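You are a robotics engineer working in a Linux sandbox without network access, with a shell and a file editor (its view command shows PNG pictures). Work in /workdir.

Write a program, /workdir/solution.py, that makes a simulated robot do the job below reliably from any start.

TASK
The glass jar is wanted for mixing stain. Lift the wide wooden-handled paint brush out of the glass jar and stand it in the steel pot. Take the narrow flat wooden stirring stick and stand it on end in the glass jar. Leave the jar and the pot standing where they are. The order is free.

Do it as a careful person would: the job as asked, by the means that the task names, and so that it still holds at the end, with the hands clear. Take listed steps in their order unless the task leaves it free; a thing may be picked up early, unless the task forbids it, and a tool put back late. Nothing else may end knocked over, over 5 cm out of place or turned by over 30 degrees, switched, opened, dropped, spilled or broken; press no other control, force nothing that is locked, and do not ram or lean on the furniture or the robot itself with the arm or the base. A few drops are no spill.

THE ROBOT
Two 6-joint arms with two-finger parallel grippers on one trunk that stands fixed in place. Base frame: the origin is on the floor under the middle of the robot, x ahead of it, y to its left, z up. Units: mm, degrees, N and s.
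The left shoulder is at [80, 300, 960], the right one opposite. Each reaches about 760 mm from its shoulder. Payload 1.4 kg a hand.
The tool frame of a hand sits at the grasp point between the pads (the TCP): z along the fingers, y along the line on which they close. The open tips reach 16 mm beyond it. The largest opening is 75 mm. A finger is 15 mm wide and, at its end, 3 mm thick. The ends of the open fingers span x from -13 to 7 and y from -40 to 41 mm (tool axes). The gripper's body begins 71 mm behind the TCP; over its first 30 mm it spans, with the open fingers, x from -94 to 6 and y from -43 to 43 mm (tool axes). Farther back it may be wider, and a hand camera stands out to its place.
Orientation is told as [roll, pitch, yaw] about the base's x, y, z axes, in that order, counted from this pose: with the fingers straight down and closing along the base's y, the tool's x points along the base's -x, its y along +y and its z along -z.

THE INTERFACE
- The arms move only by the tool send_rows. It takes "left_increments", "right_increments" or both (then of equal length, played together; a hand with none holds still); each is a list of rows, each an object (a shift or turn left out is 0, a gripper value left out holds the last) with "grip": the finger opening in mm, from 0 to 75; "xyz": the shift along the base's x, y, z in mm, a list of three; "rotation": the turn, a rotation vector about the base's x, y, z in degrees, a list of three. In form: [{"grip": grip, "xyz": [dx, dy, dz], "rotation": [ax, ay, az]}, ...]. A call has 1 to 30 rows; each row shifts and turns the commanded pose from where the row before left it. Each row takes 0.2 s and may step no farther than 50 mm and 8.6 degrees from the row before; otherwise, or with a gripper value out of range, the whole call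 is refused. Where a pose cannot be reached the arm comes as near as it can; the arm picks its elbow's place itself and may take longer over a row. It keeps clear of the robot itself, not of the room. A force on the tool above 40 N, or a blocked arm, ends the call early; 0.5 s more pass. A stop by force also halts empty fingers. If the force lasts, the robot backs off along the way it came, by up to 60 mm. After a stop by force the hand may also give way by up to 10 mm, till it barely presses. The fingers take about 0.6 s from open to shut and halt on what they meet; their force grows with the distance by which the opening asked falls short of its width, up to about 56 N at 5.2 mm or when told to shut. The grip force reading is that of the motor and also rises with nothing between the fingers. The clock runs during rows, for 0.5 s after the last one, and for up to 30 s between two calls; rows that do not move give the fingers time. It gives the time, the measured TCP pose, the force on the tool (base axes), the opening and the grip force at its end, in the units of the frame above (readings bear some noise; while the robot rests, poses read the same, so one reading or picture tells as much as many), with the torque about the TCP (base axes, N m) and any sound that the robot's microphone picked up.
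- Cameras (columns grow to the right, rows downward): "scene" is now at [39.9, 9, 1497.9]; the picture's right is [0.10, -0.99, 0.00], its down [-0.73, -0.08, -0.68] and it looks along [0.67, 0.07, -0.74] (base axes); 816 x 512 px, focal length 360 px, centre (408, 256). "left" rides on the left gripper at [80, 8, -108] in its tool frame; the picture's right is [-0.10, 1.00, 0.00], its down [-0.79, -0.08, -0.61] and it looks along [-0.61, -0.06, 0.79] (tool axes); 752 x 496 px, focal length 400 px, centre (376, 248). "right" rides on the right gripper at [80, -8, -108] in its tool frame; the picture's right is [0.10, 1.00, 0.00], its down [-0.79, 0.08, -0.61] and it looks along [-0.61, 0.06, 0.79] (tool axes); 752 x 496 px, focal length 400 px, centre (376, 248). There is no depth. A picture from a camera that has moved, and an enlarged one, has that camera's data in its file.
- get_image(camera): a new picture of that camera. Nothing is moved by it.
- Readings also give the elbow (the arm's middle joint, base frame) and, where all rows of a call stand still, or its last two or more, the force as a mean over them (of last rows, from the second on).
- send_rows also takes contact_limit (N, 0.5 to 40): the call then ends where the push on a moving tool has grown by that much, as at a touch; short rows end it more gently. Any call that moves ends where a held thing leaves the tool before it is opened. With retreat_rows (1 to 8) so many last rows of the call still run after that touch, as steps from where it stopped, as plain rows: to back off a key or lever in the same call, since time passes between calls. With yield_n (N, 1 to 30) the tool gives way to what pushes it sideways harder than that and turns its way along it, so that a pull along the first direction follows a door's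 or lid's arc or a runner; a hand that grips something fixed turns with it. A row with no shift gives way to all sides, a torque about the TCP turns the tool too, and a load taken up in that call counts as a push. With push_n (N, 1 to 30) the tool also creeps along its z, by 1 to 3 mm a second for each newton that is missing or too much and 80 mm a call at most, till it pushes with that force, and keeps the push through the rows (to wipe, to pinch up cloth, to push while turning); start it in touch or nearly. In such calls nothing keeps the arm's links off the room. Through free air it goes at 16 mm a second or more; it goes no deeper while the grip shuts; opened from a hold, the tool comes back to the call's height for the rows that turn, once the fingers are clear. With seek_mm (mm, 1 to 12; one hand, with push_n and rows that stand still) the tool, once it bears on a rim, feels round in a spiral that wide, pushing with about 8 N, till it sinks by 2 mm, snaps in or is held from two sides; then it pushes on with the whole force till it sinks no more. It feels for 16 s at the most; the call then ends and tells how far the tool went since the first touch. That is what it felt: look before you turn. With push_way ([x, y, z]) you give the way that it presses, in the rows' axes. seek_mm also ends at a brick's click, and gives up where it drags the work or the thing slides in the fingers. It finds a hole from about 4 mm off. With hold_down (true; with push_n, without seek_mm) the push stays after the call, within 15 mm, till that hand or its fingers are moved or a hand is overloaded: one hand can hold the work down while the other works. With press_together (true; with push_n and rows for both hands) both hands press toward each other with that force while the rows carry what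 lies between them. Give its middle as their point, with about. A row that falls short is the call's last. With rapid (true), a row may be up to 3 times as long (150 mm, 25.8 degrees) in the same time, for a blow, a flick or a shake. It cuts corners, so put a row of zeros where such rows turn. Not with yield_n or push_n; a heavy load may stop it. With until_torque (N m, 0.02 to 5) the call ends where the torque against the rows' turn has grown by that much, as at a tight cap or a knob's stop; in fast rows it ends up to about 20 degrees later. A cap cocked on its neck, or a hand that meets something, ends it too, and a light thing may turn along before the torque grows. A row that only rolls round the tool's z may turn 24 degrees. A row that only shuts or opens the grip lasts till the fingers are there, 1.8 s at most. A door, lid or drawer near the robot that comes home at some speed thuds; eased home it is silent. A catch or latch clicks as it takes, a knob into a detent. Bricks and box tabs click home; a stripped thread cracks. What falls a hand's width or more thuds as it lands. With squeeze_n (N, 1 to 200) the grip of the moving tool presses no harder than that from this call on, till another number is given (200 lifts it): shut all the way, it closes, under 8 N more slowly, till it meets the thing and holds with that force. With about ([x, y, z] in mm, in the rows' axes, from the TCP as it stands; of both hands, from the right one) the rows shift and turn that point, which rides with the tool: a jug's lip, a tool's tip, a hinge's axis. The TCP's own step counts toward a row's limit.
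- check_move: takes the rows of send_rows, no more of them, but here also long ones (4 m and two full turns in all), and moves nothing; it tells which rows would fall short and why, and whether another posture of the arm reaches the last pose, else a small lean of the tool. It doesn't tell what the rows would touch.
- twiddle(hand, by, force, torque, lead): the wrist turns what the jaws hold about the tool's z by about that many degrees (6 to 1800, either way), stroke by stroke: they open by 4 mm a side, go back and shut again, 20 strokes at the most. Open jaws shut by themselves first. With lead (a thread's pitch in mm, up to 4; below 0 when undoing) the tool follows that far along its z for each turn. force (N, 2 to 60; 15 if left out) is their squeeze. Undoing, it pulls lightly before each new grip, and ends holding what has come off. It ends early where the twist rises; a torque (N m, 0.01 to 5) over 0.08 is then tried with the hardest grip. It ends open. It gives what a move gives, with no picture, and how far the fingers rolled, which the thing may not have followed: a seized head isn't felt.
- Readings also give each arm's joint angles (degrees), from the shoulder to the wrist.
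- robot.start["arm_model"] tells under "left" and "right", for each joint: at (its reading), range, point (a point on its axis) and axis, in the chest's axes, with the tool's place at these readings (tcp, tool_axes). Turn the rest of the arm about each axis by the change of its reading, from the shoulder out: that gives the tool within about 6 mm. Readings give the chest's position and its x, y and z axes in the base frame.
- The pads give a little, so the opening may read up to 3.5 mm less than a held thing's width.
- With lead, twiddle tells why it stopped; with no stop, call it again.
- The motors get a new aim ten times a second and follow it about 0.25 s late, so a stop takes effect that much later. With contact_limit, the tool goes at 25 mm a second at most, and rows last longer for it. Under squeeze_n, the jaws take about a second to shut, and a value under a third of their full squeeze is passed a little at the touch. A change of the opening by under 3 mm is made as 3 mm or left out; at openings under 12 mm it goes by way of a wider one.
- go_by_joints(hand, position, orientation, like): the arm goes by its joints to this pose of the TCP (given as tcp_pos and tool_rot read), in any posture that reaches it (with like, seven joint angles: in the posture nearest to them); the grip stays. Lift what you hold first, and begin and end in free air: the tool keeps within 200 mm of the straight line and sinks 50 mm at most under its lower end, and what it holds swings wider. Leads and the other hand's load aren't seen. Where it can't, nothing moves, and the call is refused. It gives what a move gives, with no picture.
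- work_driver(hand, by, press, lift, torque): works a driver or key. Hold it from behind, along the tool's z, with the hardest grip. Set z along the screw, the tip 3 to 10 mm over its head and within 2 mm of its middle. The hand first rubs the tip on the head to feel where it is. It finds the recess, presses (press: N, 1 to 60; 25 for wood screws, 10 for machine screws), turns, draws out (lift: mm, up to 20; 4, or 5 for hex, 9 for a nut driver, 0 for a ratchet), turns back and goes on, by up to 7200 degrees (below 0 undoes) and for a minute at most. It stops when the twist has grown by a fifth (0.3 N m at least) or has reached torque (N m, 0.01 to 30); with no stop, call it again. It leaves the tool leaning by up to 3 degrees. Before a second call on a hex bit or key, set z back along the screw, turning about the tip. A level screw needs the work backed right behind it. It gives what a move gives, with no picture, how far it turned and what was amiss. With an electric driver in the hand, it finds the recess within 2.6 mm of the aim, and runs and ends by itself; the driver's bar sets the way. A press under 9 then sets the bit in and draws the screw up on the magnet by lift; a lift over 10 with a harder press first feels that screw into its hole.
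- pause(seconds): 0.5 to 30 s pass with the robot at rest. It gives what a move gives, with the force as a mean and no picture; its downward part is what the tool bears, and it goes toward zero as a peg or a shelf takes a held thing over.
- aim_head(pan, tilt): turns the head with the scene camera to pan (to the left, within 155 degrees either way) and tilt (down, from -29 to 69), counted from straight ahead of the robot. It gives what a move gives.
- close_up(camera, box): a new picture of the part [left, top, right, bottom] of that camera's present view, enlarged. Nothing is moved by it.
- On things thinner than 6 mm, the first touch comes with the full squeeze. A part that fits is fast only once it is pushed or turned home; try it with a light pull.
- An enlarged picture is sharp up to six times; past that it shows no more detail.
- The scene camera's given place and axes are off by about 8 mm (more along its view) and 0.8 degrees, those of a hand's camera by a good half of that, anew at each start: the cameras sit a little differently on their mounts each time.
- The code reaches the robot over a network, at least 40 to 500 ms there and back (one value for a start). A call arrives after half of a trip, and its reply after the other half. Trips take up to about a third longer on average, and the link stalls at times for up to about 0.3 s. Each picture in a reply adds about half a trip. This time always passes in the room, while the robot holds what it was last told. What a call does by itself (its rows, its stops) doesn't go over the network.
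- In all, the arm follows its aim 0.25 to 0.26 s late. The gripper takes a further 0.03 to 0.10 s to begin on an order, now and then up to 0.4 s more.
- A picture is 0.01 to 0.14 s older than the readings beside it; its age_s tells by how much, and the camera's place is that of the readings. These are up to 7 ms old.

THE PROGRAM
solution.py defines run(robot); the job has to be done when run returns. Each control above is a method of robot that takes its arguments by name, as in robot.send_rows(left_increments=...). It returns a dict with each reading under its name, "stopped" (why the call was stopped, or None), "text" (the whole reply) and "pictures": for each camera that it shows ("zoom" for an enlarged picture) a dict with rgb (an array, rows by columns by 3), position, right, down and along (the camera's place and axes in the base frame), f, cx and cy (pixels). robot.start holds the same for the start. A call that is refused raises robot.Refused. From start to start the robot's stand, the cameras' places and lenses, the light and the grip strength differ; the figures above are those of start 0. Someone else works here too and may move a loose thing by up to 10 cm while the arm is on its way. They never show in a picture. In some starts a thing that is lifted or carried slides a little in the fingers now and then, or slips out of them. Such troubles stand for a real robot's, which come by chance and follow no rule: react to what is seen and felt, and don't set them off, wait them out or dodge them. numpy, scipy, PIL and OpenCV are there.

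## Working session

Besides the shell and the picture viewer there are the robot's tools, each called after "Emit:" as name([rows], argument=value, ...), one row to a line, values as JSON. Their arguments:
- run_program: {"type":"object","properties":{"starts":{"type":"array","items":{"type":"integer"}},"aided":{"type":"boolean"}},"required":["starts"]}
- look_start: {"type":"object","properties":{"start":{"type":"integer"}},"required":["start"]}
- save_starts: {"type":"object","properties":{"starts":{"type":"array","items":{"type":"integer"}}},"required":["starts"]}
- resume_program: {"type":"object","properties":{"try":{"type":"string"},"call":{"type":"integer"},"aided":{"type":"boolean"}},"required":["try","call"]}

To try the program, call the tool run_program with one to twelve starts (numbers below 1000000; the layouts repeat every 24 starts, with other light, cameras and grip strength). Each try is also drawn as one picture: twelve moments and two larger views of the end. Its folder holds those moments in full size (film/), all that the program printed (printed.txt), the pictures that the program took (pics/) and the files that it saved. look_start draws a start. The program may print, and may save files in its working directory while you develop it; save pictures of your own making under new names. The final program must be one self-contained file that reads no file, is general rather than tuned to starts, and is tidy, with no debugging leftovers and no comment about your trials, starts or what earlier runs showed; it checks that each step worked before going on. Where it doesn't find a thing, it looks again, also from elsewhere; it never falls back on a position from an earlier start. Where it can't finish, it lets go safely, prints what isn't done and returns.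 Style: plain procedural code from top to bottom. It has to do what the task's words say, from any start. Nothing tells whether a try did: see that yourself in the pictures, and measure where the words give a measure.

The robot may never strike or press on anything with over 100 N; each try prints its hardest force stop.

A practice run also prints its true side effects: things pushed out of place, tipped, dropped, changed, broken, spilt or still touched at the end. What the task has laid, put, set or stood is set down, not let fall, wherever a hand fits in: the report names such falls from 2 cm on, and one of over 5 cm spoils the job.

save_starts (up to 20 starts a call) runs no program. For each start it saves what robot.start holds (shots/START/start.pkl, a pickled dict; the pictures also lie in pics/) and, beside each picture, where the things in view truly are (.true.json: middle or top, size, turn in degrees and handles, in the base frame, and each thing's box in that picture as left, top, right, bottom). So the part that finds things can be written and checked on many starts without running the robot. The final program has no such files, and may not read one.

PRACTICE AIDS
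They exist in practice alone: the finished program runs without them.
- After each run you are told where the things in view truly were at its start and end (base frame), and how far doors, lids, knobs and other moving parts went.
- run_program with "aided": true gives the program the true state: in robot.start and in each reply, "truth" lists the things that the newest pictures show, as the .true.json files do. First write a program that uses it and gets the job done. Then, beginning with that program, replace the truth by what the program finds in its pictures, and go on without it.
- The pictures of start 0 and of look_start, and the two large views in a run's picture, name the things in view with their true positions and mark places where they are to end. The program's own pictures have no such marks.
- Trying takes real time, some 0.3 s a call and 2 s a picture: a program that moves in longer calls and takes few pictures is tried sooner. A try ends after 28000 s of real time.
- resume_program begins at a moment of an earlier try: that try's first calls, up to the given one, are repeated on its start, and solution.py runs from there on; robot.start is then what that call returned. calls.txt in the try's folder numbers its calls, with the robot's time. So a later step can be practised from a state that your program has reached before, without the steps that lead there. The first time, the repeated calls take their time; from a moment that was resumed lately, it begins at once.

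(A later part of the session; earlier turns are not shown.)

```bash
cd /workdir && cat build.sh && cat vis.py
```

```text
cd /workdir; cat vis.py ctl.py > main.py
if [ "$1" = final ]; then cp main.py solution.py; else cat main.py wrap.py $2 > solution.py; fi
python3 -c "import ast;ast.parse(open('solution.py').read())"
"""Stands the paint brush in the steel pot and the stirring stick in the glass jar.

One hand lifts the stick out of the pot and waits aside with it. The other takes the brush from the jar
to the pot, and then the stick goes into the jar. Brush and stick are both called rods here.
Things are found by matching their outlines to the pictures. The arms' readings are only roughly true,
so each hand is guided onto its rod by its own camera, and over a vessel by the head camera.
Lengths are in mm and angles in degrees. A thing's pose is its foot and its axes (width, thickness, length).
"""
import itertools

import cv2
import numpy as np
from scipy.spatial.transform import Rotation

UP = np.array([0.0, 0.0, 1.0])
AHEAD = np.array([1.0, 0.0, 0.0])
SIDE = {"left": 1, "right": -1}
SHOULDER = {hand: np.array([60.0, 300 * side, 960]) for hand, side in SIDE.items()}
HOME = {hand: np.array([400.0, 300 * side, 1080]) for hand, side in SIDE.items()}
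WRIST = 190.0  # distance from the TCP back to the wrist
EASY_REACH = 532.0  # with the wrist further from the shoulder than this, the arm is nearly straight
HEAD_AIMS = ((0, 43), (10, 46), (-10, 46), (5, 39), (-5, 50))  # pan, tilt

BENCH_Z = 850.0
FLOOR = 4.0  # thickness of a vessel's floor
CARRY_Z = BENCH_Z + 160  # height of a carried rod's foot, above both rims
LIFT_LEAN = 14.0  # a rod is lifted leaning toward the shoulder, which keeps the wrist in reach
APPROACH = 75.0  # distance from a rod at which the hand's camera takes over
DEPTH = 7.0  # how far the TCP goes past a rod's axis
SAG = 12.0  # how far a hand sinks when it opens, unless its aim is raised first
EMPTY = 0.6  # fingers that shut further than this hold nothing
ATTEMPTS = 8

# Shares of an outline that a picture must bear out.
FINGER_MATCH, VESSEL_MATCH, APPROACH_MATCH, HOLD_MATCH = 0.7, 0.5, 0.5, 0.4

# The shapes of things, with heights counted from the foot.
#   sections: height, half width, half thickness and roundness (1 square, 2 round)
#   rings: the sections that show as a line round the thing, each drawn in RING_PIECES pieces
#   wood: the heights between which it is wooden
#   match: the share of a rod's outline that must show when it is sought
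#   grip, widths: where a rod is held, and the fingers' opening across its width and across its faces
#   to_wall, lean: how far off a vessel's middle a rod is set down, and how much it then leans to the rim
RING_PIECES = 24
BRUSH = dict(name="brush", length=210.0, rings=(0, 2, 3, 7), wood=(76, 195), match=0.52,
             grip=152.0, widths=(20, 10), to_wall=0.0, lean=0.0,
             sections=np.array([[0, 19.1, 5.9, 1.3], [44, 19.1, 7.0, 1.15], [44.1, 20.0, 8.0, 1.2],
                                [72.5, 20.0, 8.0, 1.2], [72.6, 18.7, 7.0, 1.55], [99, 8.0, 6.0, 1.6],
                                [160.5, 10.8, 5.8, 1.65], [210, 5.5, 4.6, 1.55]]))
STICK = dict(name="stick", length=250.0, rings=(0, 1), wood=(-1, 251), match=0.38,
             grip=195.0, widths=(22, 2), to_wall=16.0, lean=6.0,
             sections=np.array([[0, 12.0, 2.0, 1.02], [250, 12.0, 2.0, 1.02]]))
JAR = dict(name="jar", length=110.0, rings=(0, 1), wood=(0, 0),
           sections=np.array([[0, 33.5, 33.5, 2], [110, 35.3, 35.3, 2]]))
POT = dict(name="pot", length=130.0, rings=(0, 1), wood=(0, 0),
           sections=np.array([[0, 32.9, 32.9, 2], [130, 33.6, 33.6, 2]]))

# Corners of one finger in tool axes, with its pad at y = 0, and the edges between them (from, to, pieces).
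FINGER = np.array([[5, 0, 15.5], [-8, 0, 13.7], [-45.8, 0, -41.8], [11.8, 0, -60.1],
                   [7.3, 1.6, 12.9], [7.7, 6.2, -14.3], [8.1, 21.5, -52]])
FINGER_EDGES = ((0, 1, 4), (1, 2, 8), (0, 3, 8), (0, 4, 3), (4, 5, 8), (5, 6, 8))

# Balls (middle in tool axes, radius) that enclose the open fingers, the gripper's body and its camera.
HAND_BALLS = np.array([[-3, 40, 0, 16], [-3, -40, 0, 16], [-17, 42, -45, 28], [-17, -42, -45, 28],
                       [-44, 0, -110, 62], [-44, 0, -190, 62], [40, 0, -108, 20], [80, 0, -108, 28]])


class Setback(Exception):
    """A step did not work out."""


# ---------------------------------------------------------------- geometry

def unit(vector):
    return vector / (np.linalg.norm(vector, axis=-1, keepdims=True) + 1e-12)


def level(direction):
    return unit(direction * [1, 1, 0])


def turn(degrees):
    return Rotation.from_rotvec(degrees, degrees=True).as_matrix()


def rotation_between(start, end):
    return Rotation.from_matrix(end @ start.T).as_rotvec(degrees=True)


def outward(hand, point):
    """The level direction from a hand's shoulder to a point."""
    return level(point - SHOULDER[hand])


def across(axis, heading):
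    """Tool axes for holding a rod with this axis, the fingers pointing as near to heading as they can."""
    along = unit(heading - axis * (heading @ axis))
    return np.stack([-axis, np.cross(axis, along), along], -1)


def leaning(heading, degrees):
    """The upright direction, leaned back from heading."""
    return np.cos(np.radians(degrees)) * UP - np.sin(np.radians(degrees)) * heading


# ---------------------------------------------------------------- matching outlines to pictures

def make_view(picture):
    """Adds to a picture the colour and edge maps that outlines are matched against."""
    view = dict(picture)
    view["axes"] = np.array([picture["right"], picture["down"], picture["along"]], float)
    rgb = cv2.GaussianBlur(picture["rgb"].astype(np.float32), (0, 0), 0.9)
    red, green, blue = np.moveaxis(np.log(rgb + 10), -1, 0)
    colour = np.dstack([(red + green + blue) / 3, red - blue, green - (red + blue) / 2])
    weighted = colour * np.float32([0.8, 1.5, 1.5])
    gx = cv2.Sobel(weighted, cv2.CV_32F, 1, 0, scale=1 / 8)
    gy = cv2.Sobel(weighted, cv2.CV_32F, 0, 1, scale=1 / 8)
    view["edges"] = np.dstack([(gx * gx).sum(-1), (gx * gy).sum(-1), (gy * gy).sum(-1)])
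    warm, green = colour[..., 1], colour[..., 2] - 0.14 * colour[..., 1]
    warm, green = warm - min(np.percentile(warm, 10), 0.15), green - np.median(green[warm <= np.median(warm)])
    view["wood"] = np.clip((warm - 0.25) / 0.22, 0, 1) * np.clip(2 - np.abs(green) / 0.08, 0, 1)
    return view


def project(view, points):
    """The pixels at which a view shows these points."""
    local = (points - view["position"]) @ view["axes"].T
    return local[..., :2] / np.maximum(local[..., 2:], 5) * view["f"] + [view["cx"], view["cy"]]


def sample(image, pixels):
    """An image's values at these pixels, 0 outside it."""
    grid = (pixels.reshape(len(pixels), -1, 2) - 0.5).astype(np.float32)
    values = cv2.remap(image, grid, None, cv2.INTER_LINEAR, borderValue=0)
    return values.reshape(pixels.shape[:-1] + image.shape[2:])


def edge_strength(edges, normal):
    """How much more the colour changes across a line than along it."""
    xx, xy, yy = np.moveaxis(edges, -1, 0)
    across = xx * normal[..., 0] ** 2 + 2 * xy * normal[..., 0] * normal[..., 1] + yy * normal[..., 1] ** 2
    return np.maximum(np.sqrt(np.abs(across)) - 1.5 * np.sqrt(np.abs(xx + yy - across)), 0)


def outline(shape, eye, foot, axes, span=(0, 1000)):
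    """Short pieces of a thing's outline as seen from eye, for many poses at once.

    Gives their ends (poses, pieces, 2, xyz), with the thing on their left, how much each
    counts and whether it borders on wood (both poses, pieces).
    """
    table, (wood_from, wood_to) = shape["sections"], shape["wood"]
    eye = np.einsum("nij,ni->nj", axes, eye - foot)
    low, high = max(span[0], 0), min(span[1], shape["length"])
    heights = np.linspace(low + 2, high - 2, 25)[:, None] + [-0.5, 0.5]
    a, b, q = (np.interp(heights, table[:, 0], table[:, k]) for k in (1, 2, 3))
    side = unit(np.stack([-eye[:, 1], eye[:, 0]], -1))[:, None, None]
    u, v = np.abs(a * side[..., 0]) + 1e-6, np.abs(b * side[..., 1]) + 1e-6
    reach = (u ** q + v ** q) ** (1 / q)
    right = np.stack([a * np.sign(side[..., 0]) * (u / reach) ** (q - 1),
                      b * np.sign(side[..., 1]) * (v / reach) ** (q - 1), heights + 0 * u], -1)
    pieces = [right, right[:, :, ::-1] * [-1, -1, 1]]
    weights = [np.tile(1.0 * (np.abs(a[:, 1] - a[:, 0]) < 0.5), (len(eye), 2))]
    wooden = [np.tile((heights[:, 0] > wood_from) & (heights[:, 0] < wood_to), (len(eye), 2))]

    for z, a, b, q in table[list(shape["rings"])]:
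        if not low <= z <= high:
            continue
        angles = np.radians((np.arange(RING_PIECES)[:, None] + 0.5) * 360 / RING_PIECES + [-1, 1])
        ring = np.stack([np.cos(angles), np.sin(angles)], -1)
        power = q / (q - 1)
        ring = ring / (np.abs(ring) ** power).sum(-1, keepdims=True) ** (1 / power) * [a, b]
        step = ring[:, 1] - ring[:, 0]
        facing = np.einsum("npk,pk->np", eye[:, None, :2] - ring[:, 0], step[:, ::-1] * [1, -1]) > 0
        above = (eye[:, 2] > z)[:, None]
        end_seen = np.where(above, z == shape["length"], z == 0)
        weights.append((facing | end_seen) * np.minimum(2 * np.linalg.norm(step, axis=-1), 1))
        wooden.append(facing & (wood_from < z < wood_to))
        ring = np.concatenate([ring, np.full((RING_PIECES, 2, 1), z)], -1)
        pieces.append(np.broadcast_to(ring if z == 0 else ring[:, ::-1], (len(eye), RING_PIECES, 2, 3)))

    pieces = np.concatenate(pieces, 1)
    world = (pieces.reshape(len(eye), -1, 3) @ axes.transpose(0, 2, 1) + foot[:, None]).reshape(pieces.shape)
    return world, np.concatenate(weights, 1), np.concatenate(wooden, 1)


def finger_outline(width):
    """Pieces of both fingers' outlines in tool axes."""
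    pieces = []
    for start, end, count in FINGER_EDGES:
        shares = (np.arange(count)[:, None, None] + [[0.45], [0.55]]) / count
        pieces.append(FINGER[start] + shares * (FINGER[end] - FINGER[start]) + [0, width / 2, 0])
    pieces = np.concatenate(pieces)
    return np.concatenate([pieces, pieces * [1, -1, 1]])


def in_picture(view, pieces):
    """Pixel places and outward normals of outline pieces."""
    ends = project(view, pieces)
    along = unit(ends[..., 1, :] - ends[..., 0, :])
    return ends.mean(-2), along[..., ::-1] * [-1, 1]


def support(view, places, normals, wooden, offsets):
    """How well the picture bears out an edge at these pixel offsets along each normal (0 to 1)."""
    normals = normals[..., None, :]
    pixels = places[..., None, :] + offsets[:, None] * normals
    strength = edge_strength(sample(view["edges"], pixels), normals)
    found = strength ** 2 / (strength ** 2 + 0.018 ** 2)
    if wooden.any():
        inside = sample(view["wood"], pixels - 2.5 * normals)
        found = found * np.where(wooden[..., None], 0.1 + 0.9 * inside, 1)
    return found, strength


def fit(view, model, spread, tries=3000, keep=12):
    """Finds the parameters, each near 0 by about its spread, at which a model's outline meets the picture's edges.

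    model(parameters) gives outline pieces, their weights and which of them border on wood.
    A random search picks candidates, which are then drawn onto ever nearer edges by least squares.
    Gives the parameters and the share of the outline that the picture bears out.
    """
    spread = np.asarray(spread, float)
    height, width = view["wood"].shape

    def trace(x):
        pieces, weights, wooden = model(x * spread)
        places, normals = in_picture(view, pieces)
        seen = ((places > 3) & (places < [width - 3, height - 3])).all(-1)
        return places, normals, weights * seen, wooden

    def rate(x, offsets):
        places, normals, weights, wooden = trace(x)
        found = support(view, places, normals, wooden, offsets)[0].max(-1)
        share = (found * weights).sum(1) / np.maximum(weights.sum(1), 15)
        return share - 0.008 * (x ** 2).sum(1), share

    random = np.random.default_rng(0)
    x = random.normal(size=(tries, len(spread)))
    x[0] = 0
    for scatter in (0.25, 0.1, 0):
        best = x[np.argsort(-rate(x, np.arange(-4.0, 5, 2))[0])[:5 * keep]]
        x = np.vstack([best, np.repeat(best, 12, 0) + scatter * random.normal(size=(12 * len(best), len(spread)))])
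    
    x, count = best[::3][:keep], len(spread)
    for window in (6, 5, 4, 3, 3, 2, 2, 1.5, 1.5, 1.2, 1.2):
        places, normals, weights, wooden = trace(x)
        moved = trace((x[:, None] + 1e-3 * np.eye(count)).reshape(-1, count))[0].reshape(len(x), count, -1, 2)
        slope = ((moved - places[:, None]) * normals[:, None]).sum(-1).transpose(0, 2, 1) / 1e-3
        offsets = np.arange(-2.5, 2.51, 0.25) * window
        found, strength = support(view, places, normals, wooden, offsets)
        near = np.exp(-0.5 * (offsets / window) ** 2)
        pull = found * (strength / (strength.max(-1, keepdims=True) + 1e-9)) ** 2 * near
        miss = (pull * offsets).sum(-1) / (pull.sum(-1) + 1e-6)
        weights = weights * pull.max(-1) / window ** 2
        normal = np.einsum("np,npi,npj->nij", weights, slope, slope) + np.eye(count)
        x = x + np.linalg.solve(normal, (np.einsum("np,npi,np->ni", weights, slope, miss) - x)[..., None])[..., 0]
    merit, share = rate(x, np.array([-0.7, 0.7]))
    return x[merit.argmax()] * spread, share[merit.argmax()]


def fit_thing(view, shape, place, spread, span=(0, 1000), tries=3000):
    """Fits a thing whose foot and axes are place(parameters). Gives foot, axes and the match."""
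    x, share = fit(view, lambda x: outline(shape, view["position"], *place(x), span), spread, tries)
    foot, axes = place(x[None])
    return foot[0], axes[0], share


def fit_fingers(view, width):
    """The shift of a hand camera, in tool axes, that puts the fingers where the picture shows them."""
    pieces = finger_outline(width)

    def model(x):
        ones = np.ones((len(x), len(pieces)))
        return pieces - x[:, None, None], ones, ones < 0

    return fit(view, model, [6, 6, 7])


def fit_near(view, rod, foot, axes, pivot, shifts, turns, span=(0, 1000)):
    """Fits a rod near a given pose; it may shift, and turn about the point at the height pivot."""
    def place(x):
        turned = turn(x[:, 3:]) @ axes
        return foot + x[:, :3] + pivot * (axes[:, 2] - turned[:, :, 2]), turned

    return fit_thing(view, rod, place, [*shifts, *turns], span, tries=6000)


def grip_height(pose):
    """How far above its foot the fingers meet a rod with this pose in tool axes."""
    foot, axes = pose
    return foot[0] / -axes[0, 2]


def fit_held(view, rod, foot, axes):
    """Fits a rod in the fingers, in tool axes. The stick looks alike all along, so its top tells how far it slid."""
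    height = grip_height((foot, axes))
    if rod is BRUSH:
        return fit_near(view, rod, foot, axes, height, [12, 1.5, 5], [5, 4, 2], (height - 100, 1000))
    foot, axes, share = fit_near(view, rod, foot, axes, height, [0.1, 1.5, 3], [5, 2, 2], (height - 100, height - 10))
    slides = np.arange(-6, max(rod["length"] - height, 5), 0.25)
    feet = foot - slides[:, None] * axes[:, 2]
    whole = outline(rod, view["position"], feet, np.tile(axes, (len(feet), 1, 1)))
    end, weights, wooden = (part[:, -RING_PIECES:] for part in whole)
    found = support(view, *in_picture(view, end), wooden & False, np.zeros(1))[0][..., 0]
    merit = (found * weights).sum(1) / weights.sum(1) - 0.004 * np.abs(slides)
    return (feet[merit.argmax()] if merit.max() > 0.3 else foot), axes, share


def fit_vessel(view, vessel, near, spread, taken=None):
    """Fits an upright vessel near a place, but not at a place that is taken. Gives its foot and the match."""
    def model(x):
        feet = near + x
        pieces, weights, wooden = outline(vessel, view["position"], feet, np.tile(np.eye(3), (len(x), 1, 1)))
        if taken is not None:
            weights = weights * (np.linalg.norm((feet - taken)[:, :2], axis=1) > 55)[:, None]
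        return pieces, weights, wooden

    shift, share = fit(view, model, spread, tries=int(600 + 0.8 * spread[0] * spread[1]))
    return near + shift, share


def fit_standing(view, rod, vessel, base):
    """Fits a rod that stands or leans, in any direction, in the vessel at base."""
    def place(x):
        foot = base + np.c_[x[:, :2], np.full(len(x), FLOOR)]
        axis = unit(np.c_[x[:, 2:4] - x[:, :2], np.full(len(x), vessel["length"] - FLOOR)])
        heading = np.radians(90 + x[:, 4])
        thickness = unit(np.cross(axis, np.c_[np.cos(heading), np.sin(heading), 0 * heading]))
        return foot, np.stack([np.cross(thickness, axis), thickness, axis], -1)

    span = (0 if vessel is JAR else 120, 1000)
    return fit_thing(view, rod, place, [13, 13, 18, 18, 40], span, tries=16000)
```

```bash
cd /workdir && cat ctl.py
```

```text
# ---------------------------------------------------------------- moving

def note(state, reply):
    """Keeps the readings of a reply."""
    state["readings"].update({key: value for key, value in reply.items() if key != "pictures"})
    return reply


def tool_pose(state, hand):
    """A hand's TCP and tool axes as the arm reads them."""
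    readings = state["readings"]
    axes = Rotation.from_euler("xyz", readings[hand + "_tool_rot"], degrees=True).as_matrix()
    return np.array(readings[hand + "_tcp_pos"], float), axes * [-1, 1, -1]


def opening(state, hand):
    return state["readings"][hand + "_gripper_width"]


def send(robot, state, hand, rows):
    """Plays rows on one hand. Tells whether they were all in reach."""
    reply = note(state, robot.send_rows(**{hand + "_increments": rows}))
    if reply["stopped"]:
        raise Setback(reply["stopped"])
    return "out of reach" not in reply["text"]


def move(robot, state, hand, target, axes, point=(0, 0, 0), step=25, passes=1, within=3):
    """Takes a point that rides with the tool straight to target while the tool turns to axes.

    The joints are soft, so further passes make up what is still missing.
    """
    for done in range(passes):
        tcp, now = tool_pose(state, hand)
        shift, rotation = target - tcp - now @ point, rotation_between(now, axes)
        distance, angle = np.linalg.norm(shift), np.linalg.norm(rotation)
        if done and distance < within and angle < 2:
            return
        swing = np.radians(angle) * np.linalg.norm(point)
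        count = int(min(max((distance + swing) / step, angle / 5) + 2.5, 30))
        shares = np.minimum(np.minimum(np.arange(1, count + 1), np.arange(count, 0, -1)), 2.0)
        shares /= shares.sum()
        progress = np.r_[0, np.cumsum(shares)][:, None]
        shifts = np.diff(progress * shift - turn(progress * rotation) @ now @ point, axis=0)
        rows = [{"xyz": xyz.tolist(), "rotation": (share * rotation).tolist()} for xyz, share in zip(shifts, shares)]
        if not send(robot, state, hand, rows):
            return


def can_reach(robot, state, hand, poses):
    """Whether a hand can go through these poses in turn."""
    rows, (tcp, now) = [], tool_pose(state, hand)
    for target, axes in poses:
        rows.append({"xyz": (target - tcp).tolist(), "rotation": rotation_between(now, axes).tolist()})
        tcp, now = target, axes
    return "every row is in reach" in robot.check_move(**{hand + "_increments": rows})["text"]


def set_grip(robot, state, hand, width, squeeze=200):
    note(state, robot.send_rows(**{hand + "_increments": [{"grip": width}] * 2}, squeeze_n=squeeze))


def let_go(robot, state, hand):
    """Opens a hand by degrees, so that what it held settles without a kick."""
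    for squeeze in (8, 2):
        set_grip(robot, state, hand, 0, squeeze)
    set_grip(robot, state, hand, opening(state, hand) + 3.2, 2)
    set_grip(robot, state, hand, 75)


def lane(state):
    """The distance ahead at which a hand passes in front of both vessels and what leans in them."""
    return min((state[name][0] - 150 for name in ("jar", "pot") if name in state), default=HOME["left"][0])


def rest(robot, state, hand):
    """Draws an empty hand back, or up if its fingers point down, and takes it to its own side."""
    tcp, axes = tool_pose(state, hand)
    if np.linalg.norm(tcp - HOME[hand]) < 40 and axes[0, 2] > 0.9:
        return
    if axes[2, 2] < -0.9:
        move(robot, state, hand, tcp + 75 * UP, turn([0, -10, 0]) @ axes)
    else:
        move(robot, state, hand, tcp - 70 * level(axes[:, 2]) + 20 * UP, axes, step=18)
        tcp = tool_pose(state, hand)[0]
        front = np.array([min(tcp[0], lane(state)), tcp[1], max(tcp[2], HOME[hand][2])])
        move(robot, state, hand, front, across(UP, unit(outward(hand, front) + AHEAD)))
    move(robot, state, hand, HOME[hand], across(UP, AHEAD), step=30)


# ---------------------------------------------------------------- looking

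def turn_head(robot, state):
    """Turns the head to its next direction."""
    pan, tilt = next(state["aims"])
    note(state, robot.aim_head(pan=pan, tilt=tilt))
    state["head"] = make_view(robot.get_image(camera="scene")["pictures"]["scene"])


def head_view(robot, state, centre, radius):
    """An enlarged picture that shows this many mm above and below a point."""
    head = state["head"]
    size = np.array(head["rgb"].shape[1::-1])
    half = np.minimum(size / size[1] * radius * head["f"] / np.linalg.norm(centre - head["position"]), size / 2)
    middle = np.clip(project(head, centre), half, size - half)
    box = [int(round(edge)) for edge in (*(middle - half), *(middle + half))]
    view = make_view(robot.close_up(camera="scene", box=box)["pictures"]["zoom"])
    view["position"] = view["position"] + state["head_shift"]
    return view


def hand_view(robot, state, hand):
    """A picture of a hand's camera, in that hand's tool axes."""
    view = make_view(robot.get_image(camera=hand)["pictures"][hand])
    tcp, tool = tool_pose(state, hand)
    position, axes = state["mount"].get(hand, ((view["position"] - tcp) @ tool, view["axes"] @ tool))
    return dict(view, position=position, axes=axes)


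def calibrate_hand(robot, state, hand):
    """Finds where a hand's camera sits from where it sees the open fingers, unless that is known."""
    if hand not in state["mount"]:
        view = hand_view(robot, state, hand)
        shift, share = fit_fingers(view, opening(state, hand))
        if share > FINGER_MATCH:
            state["mount"][hand] = view["position"] + shift, view["axes"]


def find_vessels(robot, state):
    """Searches the bench for the pot and the jar, part by part and with the head turned anew each time."""
    for x, y in ((600, 0), (560, 160), (560, -160), (690, 0), (470, 0)):
        turn_head(robot, state)
        middle = np.array([x, y, BENCH_Z])
        wide = head_view(robot, state, middle + 50 * UP, 210)
        found = []
        for vessel in (POT, JAR):
            taken = found[0] if found else None
            rough = fit_vessel(wide, vessel, middle, [90, 150, 0.1], taken)[0]
            view = head_view(robot, state, rough + 110 * UP, 150)
            base, share = fit_vessel(view, vessel, rough, [8, 8, 6], taken)
            if share < VESSEL_MATCH:
                break
            found.append(base)
        if len(found) == 2:
            state["head_shift"] = state["head_shift"] + (BENCH_Z - np.mean(found, 0)[2]) * UP
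            state["pot"], state["jar"] = (np.r_[base[:2], BENCH_Z] for base in found)
            return
    raise Setback("the jar and the pot are not both to be seen")


def look_at_vessel(robot, state, vessel):
    """Measures a vessel's place anew, searching round about if it is not where it was. Gives the view."""
    name = vessel["name"]
    other = state["pot" if vessel is JAR else "jar"]
    for attempt in range(2):
        view = head_view(robot, state, state[name] + 125 * UP, 150)
        base, share = fit_vessel(view, vessel, state[name], [6, 6, 0.1], other)
        if share > VESSEL_MATCH:
            state[name] = base
            return view
        if not attempt:
            wide = head_view(robot, state, state[name] + 60 * UP, 210)
            base, share = fit_vessel(wide, vessel, state[name], [70, 70, 0.1], other)
            if share > VESSEL_MATCH:
                state[name] = base
    raise Setback(f"the {name} is not to be seen")


def look_from_side(robot, state, vessel):
    """A view of a vessel by the camera of the nearer free hand."""
    base, other = state[vessel["name"]], state["pot" if vessel is JAR else "jar"]
    hand = max(SIDE, key=lambda hand: (opening(state, hand) > 70, SIDE[hand] * (base - other)[1]))
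    place = np.array([lane(state) - 40, base[1] + 150 * SIDE[hand], 1100])
    heading = level(base - place)
    move(robot, state, hand, place, across(leaning(heading, -52), heading), passes=2, within=10)
    view = hand_view(robot, state, hand)
    tcp, tool = tool_pose(state, hand)
    view.update(position=tcp + tool @ view["position"], axes=view["axes"] @ tool.T)
    move(robot, state, hand, HOME[hand], across(UP, AHEAD))
    found = fit_vessel(view, vessel, base, [30, 30, 30])[0]
    return dict(view, position=view["position"] + base - found)


# ---------------------------------------------------------------- holding

def look_at_hold(robot, state, hold):
    """Measures how a rod sits in the fingers now; it may have slid, swung or rolled over."""
    hand, rod = hold["hand"], hold["rod"]
    if opening(state, hand) < EMPTY:
        raise Setback(f"the {rod['name']} is not in the fingers")
    view = hand_view(robot, state, hand)
    foot, axes = hold["seen"]
    guesses = [axes]
    if abs(opening(state, hand) - hold["width"]) > 4:
        guesses.append(axes @ turn([0, 0, 90]))
    foot, axes, share = max((fit_held(view, rod, foot, guess) for guess in guesses), key=lambda result: result[2])
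    if share > HOLD_MATCH:
        hold["seen"] = foot, axes
    hold["width"] = opening(state, hand)


def held_pose(hold):
    """Foot and axes of a held rod in the tool's axes as the arm reads them."""
    foot, axes = hold["seen"]
    return hold["twist"] @ foot + hold["offset"], hold["twist"] @ axes


def held_in_room(state, hold):
    """Foot and axes of a held rod in the base frame."""
    tcp, tool = tool_pose(state, hold["hand"])
    foot, axes = held_pose(hold)
    return tcp + tool @ foot, tool @ axes


def carrying_axes(hand, axes, target, lean):
    """Tool axes that make a rod, which has these axes in the tool, lean toward the shoulder by lean."""
    heading = outward(hand, target)
    return across(leaning(heading, lean), heading) @ across(axes[:, 2], UP).T


def carry(robot, state, hold, target, lean=0.0, **how):
    """Takes a held rod's foot straight to target."""
    foot, axes = held_pose(hold)
    move(robot, state, hold["hand"], target, carrying_axes(hold["hand"], axes, target, lean), foot, **how)


def clearance(state, tcp, tool, free):
    """The room round an open hand at this pose. A vessel other than the free one counts as tall and wide."""
    centres = tcp + HAND_BALLS[:, :3] @ tool.T
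    gaps = [centres[:, 2] - BENCH_Z]
    for vessel in (JAR, POT):
        radius, height = (36, vessel["length"]) if vessel is free else (50, 220)
        offset = centres - state[vessel["name"]]
        beside, above = np.linalg.norm(offset[:, :2], axis=1) - radius, offset[:, 2] - height
        gaps.append(np.hypot(np.maximum(beside, 0), np.maximum(above, 0)))
    return (np.min(gaps, 0) - HAND_BALLS[:, 3]).min()


def choose_grasp(robot, state, hand, rod, vessel, foot, axes):
    """Tool axes for taking a standing rod: across its width or its faces, clear of both vessels and in reach."""
    point = foot + rod["grip"] * axes[:, 2]
    clear = np.r_[state[vessel["name"]][:2], CARRY_Z]
    options = []
    for swing in range(-60, 61, 3):
        square = across(axes[:, 2], turn(swing * UP) @ outward(hand, point))
        askew = np.degrees(np.arccos(min(abs(square[:, 2] @ axes[:, 1]), 1)))
        for pitch in (0, -8, 8, -16, 16):
            tool = square @ turn([0, pitch, 0])
            way = [point - APPROACH * level(tool[:, 2]), point + DEPTH * tool[:, 2]]
            if min(clearance(state, tcp, tool, vessel) for tcp in way) > 12:
                stretch = max(np.linalg.norm(way[1] - WRIST * tool[:, 2] - SHOULDER[hand]) - EASY_REACH, 0)
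                cost = min(askew, 100 - askew) + 0.1 * abs(swing) + 0.3 * abs(pitch) + stretch
                options.append((cost, tool, way))
    for _, tool, way in sorted(options, key=lambda option: option[0])[:40]:
        raised = carrying_axes(hand, tool.T @ axes, clear, LIFT_LEAN)
        poses = [(tcp, tool) for tcp in way] + [(clear - raised @ tool.T @ (foot - way[1]), raised)]
        if can_reach(robot, state, hand, poses):
            return tool
    return None


def take(robot, state, hand, rod, tool, foot, axes):
    """Closes a hand on a standing rod, guided by the hand's camera.

    Gives the hold: the rod's pose as that camera sees it, and the twist and offset from there to the arm's readings.
    """
    wanted = tool.T @ axes
    before = foot + rod["grip"] * axes[:, 2] - APPROACH * level(tool[:, 2])
    front = np.array([min(before[0], lane(state)), before[1], max(before[2], 1050)])
    move(robot, state, hand, front, across(UP, unit(tool[:, 2] + outward(hand, front))), step=35)
    move(robot, state, hand, before, tool, passes=2, within=6)

    tcp, tool = tool_pose(state, hand)
    seen, spread, gap = (tool.T @ (foot - tcp), tool.T @ axes), ([22, 22, 22], [6, 4, 4]), 30
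    for attempt in range(8):
        view = hand_view(robot, state, hand)
        *seen, share = fit_near(view, rod, *seen, rod["grip"], *spread, span=(rod["grip"] - 90, 1000))
        if share < APPROACH_MATCH:
            raise Setback(f"the {hand} hand's camera does not find the {rod['name']}")
        miss = seen[0] + rod["grip"] * seen[1][:, 2] + DEPTH * UP
        askew = rotation_between(wanted, seen[1])
        slack = 1 + 0.25 * max(attempt - 3, 0)
        if (np.abs(miss) < slack * np.array([6, 2.5, 5])).all() and np.linalg.norm(askew) < slack * 5:
            break
        tcp, tool = tool_pose(state, hand)
        aligned = tool @ turn(askew * (1 if gap else 0.6))
        place = tcp + tool @ (miss - DEPTH * UP)
        move(robot, state, hand, place + (DEPTH - gap) * aligned[:, 2], aligned, step=12, passes=3, within=2)
        moved, turned = tool_pose(state, hand)
        seen = turned.T @ (tcp + tool @ seen[0] - moved), turned.T @ tool @ seen[1]
        spread, gap = ([5, 5, 7], [4, 2.5, 2.5]), 0
    else:
        raise Setback(f"the {hand} hand does not settle round the {rod['name']}")

    tcp, tool = tool_pose(state, hand)
    twist = tool.T @ axes @ seen[1].T
    offset = tool.T @ (foot - tcp) - twist @ seen[0]
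    width = rod["widths"][0 if abs(seen[1][1, 0]) > 0.7 else 1]
    set_grip(robot, state, hand, 0)
    return dict(hand=hand, rod=rod, seen=seen, twist=twist, offset=offset, width=width)


def lift_clear(robot, state, hold, over):
    """Raises a held rod until its foot is above both rims, allowing for what it slides on the way."""
    for _ in range(4):
        look_at_hold(robot, state, hold)
        if held_in_room(state, hold)[0][2] > CARRY_Z - 12:
            return
        carry(robot, state, hold, np.r_[over[:2], CARRY_Z], LIFT_LEAN, step=14, passes=2, within=8)
    raise Setback(f"the {hold['rod']['name']} does not come clear")


def wait_aside(robot, state, hold):
    """Carries a rod to its hand's own side, past the front of whichever vessel is on the way."""
    foot, side = held_in_room(state, hold)[0], SIDE[hold["hand"]]
    x, y, _ = max(state["jar"], state["pot"], key=lambda base: side * base[1])
    detour = [[x - 80, y - 80 * side], [x - 80, y + 80 * side]] if side * (y - foot[1]) > 50 else []
    for place in detour + [[x - 30, y + 190 * side]]:
        carry(robot, state, hold, np.r_[place, CARRY_Z], lean=5)
    look_at_hold(robot, state, hold)


def centre_over(robot, state, hold, vessel):
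    """Brings a held rod's foot over the middle of a vessel, by the head camera."""
    rod, spread = hold["rod"], [15, 15, 3]
    for attempt in range(7):
        look_at_hold(robot, state, hold)
        view = look_at_vessel(robot, state, vessel)
        foot, axes = held_in_room(state, hold)
        found, _, share = fit_near(view, rod, foot, axes, 0, spread, [4, 4, 8], span=(0, rod["grip"] - 45))
        if share < rod["match"]:
            raise Setback(f"the head camera does not find the held {rod['name']}")
        hold["offset"] = hold["offset"] + tool_pose(state, hold["hand"])[1].T @ (found - foot)
        base = state[vessel["name"]]
        if np.linalg.norm((base - found)[:2]) < 4 + max(attempt - 2, 0):
            return
        above = max(found[2], base[2] + vessel["length"] + 22)
        carry(robot, state, hold, np.r_[base[:2], above], step=12, passes=2, within=2.5)
        spread = [7, 7, 1]
    raise Setback(f"the {rod['name']} does not settle over the {vessel['name']}")


def lower(robot, state, hold, vessel):
    """Lowers a rod into a vessel step by step until the arm no longer follows, then takes the pressure off.

    Just below the rim, a rod that cannot stand by itself goes over to the near wall and leans toward it.
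    The joints stick when they set off or turn back, so there the arm may fall further behind.
    Gives the foot's height over the vessel's floor.
    """
    hand, rod = hold["hand"], hold["rod"]
    floor, rim = state[vessel["name"]] + FLOOR * UP, vessel["length"] - FLOOR
    height = held_in_room(state, hold)[0][2] - floor[2]
    lag, under_way = 0.0, False
    while height + grip_height(hold["seen"]) > rim + 14:
        step = 14 if height > 24 else 4
        if step > 4:
            share = np.clip((rim - 10 - height + step) / 30, 0, 1)
            place = floor + (height - step) * UP - share * rod["to_wall"] * outward(hand, floor)
            carry(robot, state, hold, place, share * rod["lean"], step=10)
        else:
            send(robot, state, hand, [{"xyz": [0, 0, -step / 2]}] * 2)
        progress = height - (held_in_room(state, hold)[0][2] - floor[2])
        height -= progress
        under_way = under_way or progress > 0.6 * step
        lag = 0.0 if progress > 0.6 * step else lag + step - progress
        may_stick = not under_way or 12 < height < rim - 20
        if lag > step + (22 if may_stick else 5):
            break
    send(robot, state, hand, [{"xyz": [0, 0, (lag + SAG) / 2]}] * 2)
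    return height


def put(robot, state, hold, vessel):
    """Stands a held rod on a vessel's floor and lets go."""
    hand, name = hold["hand"], vessel["name"]
    carry(robot, state, hold, np.r_[state[name][:2], CARRY_Z], passes=2, within=6)
    centre_over(robot, state, hold, vessel)
    height = lower(robot, state, hold, vessel)
    if height > 30:
        to_rim = vessel["length"] - FLOOR - height
        if abs(to_rim) < 25:
            hold["offset"] = hold["offset"] + tool_pose(state, hand)[1].T @ (to_rim * UP)
        raise Setback(f"the {hold['rod']['name']} does not go down into the {name}")
    let_go(robot, state, hand)


def lay_down(robot, state, hold):
    """Lays a rod that waits aside on the front of the bench, foot first, and lets go."""
    hand = hold["hand"]
    place = np.array([lane(state) + 40, held_in_room(state, hold)[0][1] + 30 * SIDE[hand], BENCH_Z])
    flat = across(unit(np.array([0, -SIDE[hand], 0.08])), -UP)
    move(robot, state, hand, place + 190 * UP, flat, passes=2, within=10)
    move(robot, state, hand, place + 65 * UP, flat, step=15)
    for _ in range(12):
        height = tool_pose(state, hand)[0][2]
        send(robot, state, hand, [{"xyz": [0, 0, -4]}] * 2)
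        if height - tool_pose(state, hand)[0][2] < 2:
            break
    let_go(robot, state, hand)


# ---------------------------------------------------------------- the job

def other_job(state, job):
    return next(other for other in state["jobs"] if other is not job)


def is_done(job):
    return job["checked"] and job["stands"] is job["goal"]


def locate(robot, state, job):
    """Looks which vessel a rod stands in, with the head and then from the side. Gives its pose there."""
    rod, taken = job["rod"], other_job(state, job)["stands"]
    vessels = sorted((vessel for vessel in (JAR, POT) if vessel is not taken), key=lambda v: v is not job["stands"])
    for look, vessel in itertools.product((look_at_vessel, look_from_side), vessels):
        view = look(robot, state, vessel)
        foot, axes, share = fit_standing(view, rod, vessel, state[vessel["name"]])
        if share > rod["match"]:
            job.update(stands=vessel, checked=True)
            return foot, axes
    job.update(stands=None, checked=True)
    raise Setback(f"the {rod['name']} stands in neither vessel")


def fetch(robot, state, job, pose):
    """Lifts a rod out of the vessel it stands in, by choice with the hand on its goal's side."""
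    rod, vessel = job["rod"], job["stands"]
    toward_goal = state[job["goal"]["name"]][1] - state[vessel["name"]][1]
    for hand in sorted(SIDE, key=lambda hand: -SIDE[hand] * toward_goal):
        tool = choose_grasp(robot, state, hand, rod, vessel, *pose) if opening(state, hand) > 70 else None
        if tool is not None:
            job.update(hold=take(robot, state, hand, rod, tool, *pose), stands=None, checked=False)
            lift_clear(robot, state, job["hold"], state[vessel["name"]])
            return
    raise Setback(f"no free hand can get at the {rod['name']}")


def step_aside(robot, state, hand):
    """Takes a hand to its own side, with whatever it still holds. Gives that hold, if any."""
    note(state, robot.pause(seconds=0.5))
    for job in state["jobs"]:
        hold = job["hold"]
        if hold and hold["hand"] == hand:
            if EMPTY < opening(state, hand) < 70:
                lift_clear(robot, state, hold, held_in_room(state, hold)[0])
                wait_aside(robot, state, hold)
                return hold
            job["hold"] = None
    if opening(state, hand) < 70:
        set_grip(robot, state, hand, 75)
    calibrate_hand(robot, state, hand)
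    rest(robot, state, hand)
    return None


def next_job(state):
    """The job to go on with, or None when both are done."""
    def rank(job):
        if not job["hold"]:
            return 0 if not job["checked"] else 3 if job["stands"] else 4
        if other_job(state, job)["stands"] is job["goal"]:
            return 5
        return 1 if job["rod"] is BRUSH else 2

    return min((job for job in state["jobs"] if not is_done(job)), key=rank, default=None)


def advance(robot, state, job):
    """Stands a job's rod in its goal if it is held. Otherwise looks where it is, and fetches it if need be."""
    if job["hold"]:
        hand = job["hold"]["hand"]
        put(robot, state, job["hold"], job["goal"])
        job.update(hold=None, stands=job["goal"])
        other_job(state, job)["checked"] = False
        rest(robot, state, hand)
        return
    pose = locate(robot, state, job)
    if not is_done(job):
        fetch(robot, state, job, pose)
        if next_job(state) is not job:
            wait_aside(robot, state, job["hold"])


def give_up(robot, state):
    """Lays down whatever is still held, takes the hands clear and says what is not done."""
    for hand in SIDE:
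        try:
            hold = step_aside(robot, state, hand)
            if hold:
                lay_down(robot, state, hold)
                rest(robot, state, hand)
        except (Setback, robot.Refused) as setback:
            print(f"The {hand} hand stays where it is: {setback}")
            if opening(state, hand) < 70:
                let_go(robot, state, hand)
    for job in state["jobs"]:
        if not is_done(job):
            print(f"Not done: the {job['rod']['name']} is not seen to stand in the {job['goal']['name']}.")


def run(robot):
    jobs = [dict(rod=STICK, stands=POT, goal=JAR, hold=None, checked=False),
            dict(rod=BRUSH, stands=JAR, goal=POT, hold=None, checked=False)]
    state = dict(jobs=jobs, readings={}, mount={}, aims=itertools.cycle(HEAD_AIMS), head_shift=np.zeros(3))
    for _ in range(ATTEMPTS):
        try:
            for hand in SIDE:
                step_aside(robot, state, hand)
            find_vessels(robot, state)
            while (job := next_job(state)) is not None:
                advance(robot, state, job)
            print("Done: the brush stands in the pot and the stick in the jar.")
            return
        except (Setback, robot.Refused) as setback:
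            print(f"Setback: {setback}")
    give_up(robot, state)
```

```bash
cd /workdir && cat wrap.py hook_drop.py dbg.py t5.py brief.py show.py ed.py; ls; ls runs 2>/dev/null | tail -20
```

```text
# ======== development wrapper
import pickle, sys, time, traceback
_LOG = open('log.txt', 'w'); _DATA = []; _S = {}; _FITS = []
def _log(*a): _LOG.write(' '.join(map(str, a)) + '\n'); _LOG.flush()
def _r(x, n=0): return np.round(np.array(x, float), n).astype(int if n == 0 else float).tolist()
def _stack():
    return '>'.join(f.name for f in traceback.extract_stack() if f.name in globals() and not f.name.startswith('_') and f.name not in ('run', 'fit', 'send', 'move', 'note'))
def _truth():
    o = ''
    for n in ('stain brush', 'stir stick'):
        if n in _S: t = _S[n]; o += f" {n.split()[1]} {_r(t['centre'])} y{t['yaw']:.0f} t{t['tilt']} f{t['foot_top_z'][0]:.0f}"
    for n in ('brush jar', 'stick pot'):
        if n in _S: o += f" {_r(_S[n]['centre'][:2])}"
    return o
class _Proxy:
    def __init__(s, robot):
        s.r = robot; s.Refused = robot.Refused; s.start = s.keep('start', {}, robot.start); s.n = 0
    def keep(s, name, kw, r):
        _S.update({k: v for k, v in r.items() if k not in ('pictures', 'truth')})
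        for t in r.get('truth', []): _S[t['name']] = t
        for c, p in r.get('pictures', {}).items():
            _DATA.append(dict(cam=c, pic={k: v for k, v in p.items() if k != 'rgb'}, state=dict(_S), where=_stack()))
        if name in ('send_rows', 'go_by_joints'):
            h = 'left' if 'left_increments' in kw or kw.get('hand') == 'left' else 'right'
            _log(f"#{s.n} {_S['t']} {_stack()} {h[0]} {_r(_S[h+'_tcp_pos'])} F{_r(_S[h+'_ft_force'])} w{_S[h+'_gripper_width']} |{_truth()}",
                 'STOP ' + r['stopped'] if r['stopped'] else '', *['REACH ' + l[-70:] for l in r['text'].split('\n') if 'out of reach' in l or 'sound' in l or 'heard' in l])
        if name == 'check_move': _log('CHECK', _stack(), r['text'][:260].replace('\n', ' '))
        return {k: v for k, v in r.items() if k != 'truth'}
    def __getattr__(s, name):
        def call(**kw):
            s.n += 1
            return s.keep(name, kw, getattr(s.r, name)(**kw))
        return call
_fit = fit
def fit(view, model, spread, *a, **k):
    t = time.process_time(); x, share = _fit(view, model, spread, *a, **k)
    _log(f"   fit{len(_FITS)} pic{len(_DATA)-1} {_stack()} {_r(x, 1)} {share:.2f} ({time.process_time()-t:.1f}s)")
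    pieces, w, _ = model(x[None]); pl = in_picture(view, pieces)[0][0]
    _FITS.append(dict(pic=len(_DATA) - 1, where=_stack(), x=x, share=share, points=pl[w[0] > .05].astype(np.float32)))
    return x, share
_print = print
def print(*a): _log('PRINT', *a); _print(*a)
_centre_over = centre_over
def centre_over(robot, state, hold, vessel):
    _centre_over(robot, state, hold, vessel)
    f, a = held_in_room(state, hold)
    _log('HOVER', hold['rod']['name'], 'est foot-base', _r(f - state[vessel['name']]), 'est mid-base', _r(f + a[:, 2] * hold['rod']['length'] / 2 - state[vessel['name']]), '|', _truth())
_look_at_hold = look_at_hold
def look_at_hold(robot, state, hold):
    _look_at_hold(robot, state, hold)
    f, a = hold['seen']; hgt = f[0] / -a[0, 2]
    _log('   HOLD', hold['rod']['name'], 'grip', _r(hgt), 'at', _r(f + hgt * a[:, 2]), 'axis', _r(np.degrees(a[1:, 2])), 'roll', _r(np.degrees(np.arctan2(a[2, 0], a[1, 0]))), 'w', hold['width'], 'footz', _r(held_in_room(state, hold)[0][2]), '|', _truth())
_let_go = let_go
def let_go(robot, state, hand):
    _log('OPEN', hand, '|', _truth())
    _let_go(robot, state, hand)
_run = run
def run(robot):
    try: _run(_Proxy(robot))
    except Exception: _log(traceback.format_exc()); raise
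    finally: pickle.dump(_DATA, open('data.pkl', 'wb')); pickle.dump(_FITS, open('fits.pkl', 'wb'))

ATTEMPTS = 14
_DROPS = {'brush': 7, 'stick': 0}; _R = np.random.default_rng(int(time.time()))
_lift_clear = lift_clear
def lift_clear(robot, state, hold, over):
    n = hold['rod']['name']
    if _DROPS[n] > 0 and held_in_room(state, hold)[0][2] < 880:
        _DROPS[n] -= 1
        look_at_hold(robot, state, hold)
        h = _R.uniform(55, 90)
        carry(robot, state, hold, np.r_[over[:2] + _R.normal(size=2) * 4, BENCH_Z + h], LIFT_LEAN * h / 160, step=14)
        set_grip(robot, state, hold['hand'], 40)
        note(state, robot.pause(seconds=1))
        _log('DROPPED', _truth())
        set_grip(robot, state, hold['hand'], 75)
        raise Setback('forced drop')
    _lift_clear(robot, state, hold, over)
import pickle,glob,json,time,numpy as np,cv2
from PIL import Image
from scipy.spatial.transform import Rotation as Rot
from mont import mont
R0=np.diag([-1.,1,-1])
def toolR(rpy): return Rot.from_euler('xyz',rpy,degrees=True).as_matrix()@R0
def records(run):
    D=pickle.load(open(run+'/data.pkl','rb')); fs=sorted(glob.glob(run+'/pics/*.png'))
    order={'scene':0,'right':1,'left':2}
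    fs=sorted(fs[:3],key=lambda f:order[f.split('_')[-1][:-4]])+fs[3:]
    if len(fs)==len(D)+3: fs=fs[3:]
    for d,f in zip(D,fs): d['file']=f
    return D
def pic(d):
    p=dict(d['pic']);p['rgb']=np.array(Image.open(d['file']).convert('RGB'));return p
def draw(V,im,view,pieces,w,col=(0,255,0)):
    pl,n=V.in_picture(view,pieces)
    for p,q,ww in zip(pl[0],n[0],w[0]):
        if ww>0.05 and np.abs(p).max()<5000:
            cv2.circle(im,tuple(((p-.5)*8).astype(int).tolist()),10,col,-1,cv2.LINE_AA,3)
def drawthing(V,im,view,shape,foot,axes,span=(0,1000),col=(0,255,0)):
    pc,w,_=V.outline(shape,view['position'],foot[None],axes[None],span);draw(V,im,view,pc,w,col)
import sys,importlib
from dbg import *
import main as V
rng=np.random.default_rng(1)
def true_pose(S,rod):
    t=S['stain brush' if rod is V.BRUSH else 'stir stick'];c=np.array(t['centre'],float)
    axis=np.array([0,0,1.]) if rod is V.BRUSH else np.array([-np.sin(np.radians(15)),0,np.cos(np.radians(15))])
    w=np.array([0,1.,0]);return c-axis*rod['length']/2,np.c_[w,np.cross(axis,w),axis]
res={}
spreads=[[16,18,20],[22,22,22]]
for run in sorted(glob.glob('runs/017_start*'))[:8]:
    D=records(run);prev=''
    for d in D:
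        if 'take' in d['where'] and 'take' not in prev:
            hand=d['cam'];rod=V.STICK if hand=='left' else V.BRUSH;S=d['state']
            tcp,tool=np.array(S[hand+'_tcp_pos']),toolR(S[hand+'_tool_rot'])
            view=V.in_tool_axes(V.make_view(pic(d)),tcp,tool)
            f,a=true_pose(S,rod);sp=(rod['grip']-90,1000)
            f,a,s=V.fit_near(view,rod,tool.T@(f-tcp),tool.T@a,rod['grip'],[16,18,20],[6,4,4],sp)
            if s>.85:
              g=f+rod['grip']*a[:,2]
              for mag in (45,60):
                for k in range(3):
                    off=V.unit(rng.normal(size=3))*mag;a0=V.turn(rng.normal(size=3)*3)@a;f0=g+off-rod['grip']*a0[:,2]
                    for i,spread in enumerate(spreads):
                        f1,a1,s1=V.fit_near(view,rod,f0,a0,rod['grip'],spread,[6,4,4],sp)
                        e=np.linalg.norm(f1+rod['grip']*a1[:,2]-g)
                        res.setdefault((mag,i,rod['name']),[]).append((round(e),round(s1,2)))
        prev=d['where']
for k,v in sorted(res.items()): print(k,len(v),'bad',[x for x in v if x[0]>10])
import sys,glob,re
for d in sorted(glob.glob('runs/%s_start*'%sys.argv[1])):
    L=open(d+'/log.txt').read().split('\n')
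    holds=[re.match(r'\s+HOLD (\w)\w+ grip (\d+).* w ([\d.]+)',l) for l in L]
    h=' '.join(f"{m[1]}{m[2]}/{float(m[3]):.0f}" for m in holds if m)
    opens=[]
    for l in L:
        if l.startswith('OPEN'):
            opens.append(re.findall(r't(\d+) f(\d+)',l))
    last=[l for l in L if l.startswith('#')][-1]
    print(d[5:],h,'| open',[o[i%2] for i,o in enumerate(opens)],'| end',re.findall(r't(\d+) f(\d+)',last),'checks',sum(l.startswith('CHECK') for l in L))
    for l in L:
        if 'STOP' in l or 'REACH' in l or 'Error' in l or (l.startswith('PRINT') and 'Done:' not in l): print('    ',l[:260])
import sys
from dbg import *
def overlay(run,k):
    D=records(run);F=pickle.load(open(run+'/fits.pkl','rb'));f=F[k];im=pic(D[f['pic']])['rgb'].copy()
    for p in f['points']:
        if np.abs(p).max()<5000: cv2.circle(im,tuple(((p-.5)*8).astype(int).tolist()),12,(0,255,0),-1,cv2.LINE_AA,3)
    cv2.putText(im,f"{run[5:]} fit{k} {f['share']:.2f}",(5,22),0,.7,(255,255,0),2);return im
if __name__=='__main__':
    ims=[]
    for a in sys.argv[3:]:
        run,ks=a.split(':');ims+=[overlay('runs/'+run,int(k)) for k in ks.split(',')]
    mont(ims,cols=int(sys.argv[1]),w=int(sys.argv[2]))
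def edit(f,*pairs):
    c=open(f).read()
    for a,b in pairs:
        assert c.count(a)==1,(a,c.count(a));c=c.replace(a,b)
    open(f,'w').write(c)
aided0.py
brief.py
build.sh
calib.py
calib2.py
ctl.py
ctl_v1.py
ctl_v2.py
dbg.py
ed.py
hook_drop.py
hook_giveup.py
hook_rel.py
kin.py
m.png
m0.png
m1.png
main.py
mont.py
pics
q.py
rect.py
rel.py
runs
short.sh
shots
show.py
solution.py
start0
sum.sh
t1.py
t2.py
t3.py
t4.py
t5.py
tab.py
trial.py
vis.py
vis_v2.py
wrap.py
018_start0
018_start1
018_start2
019_start2
019_start26
019_start28
019_start40
019_start45
019_start48
019_start50
019_start51
020_start34
020_start41
020_start45
020_start48
020_start51
021_start2
021_start52
021_start53
021_start54
```

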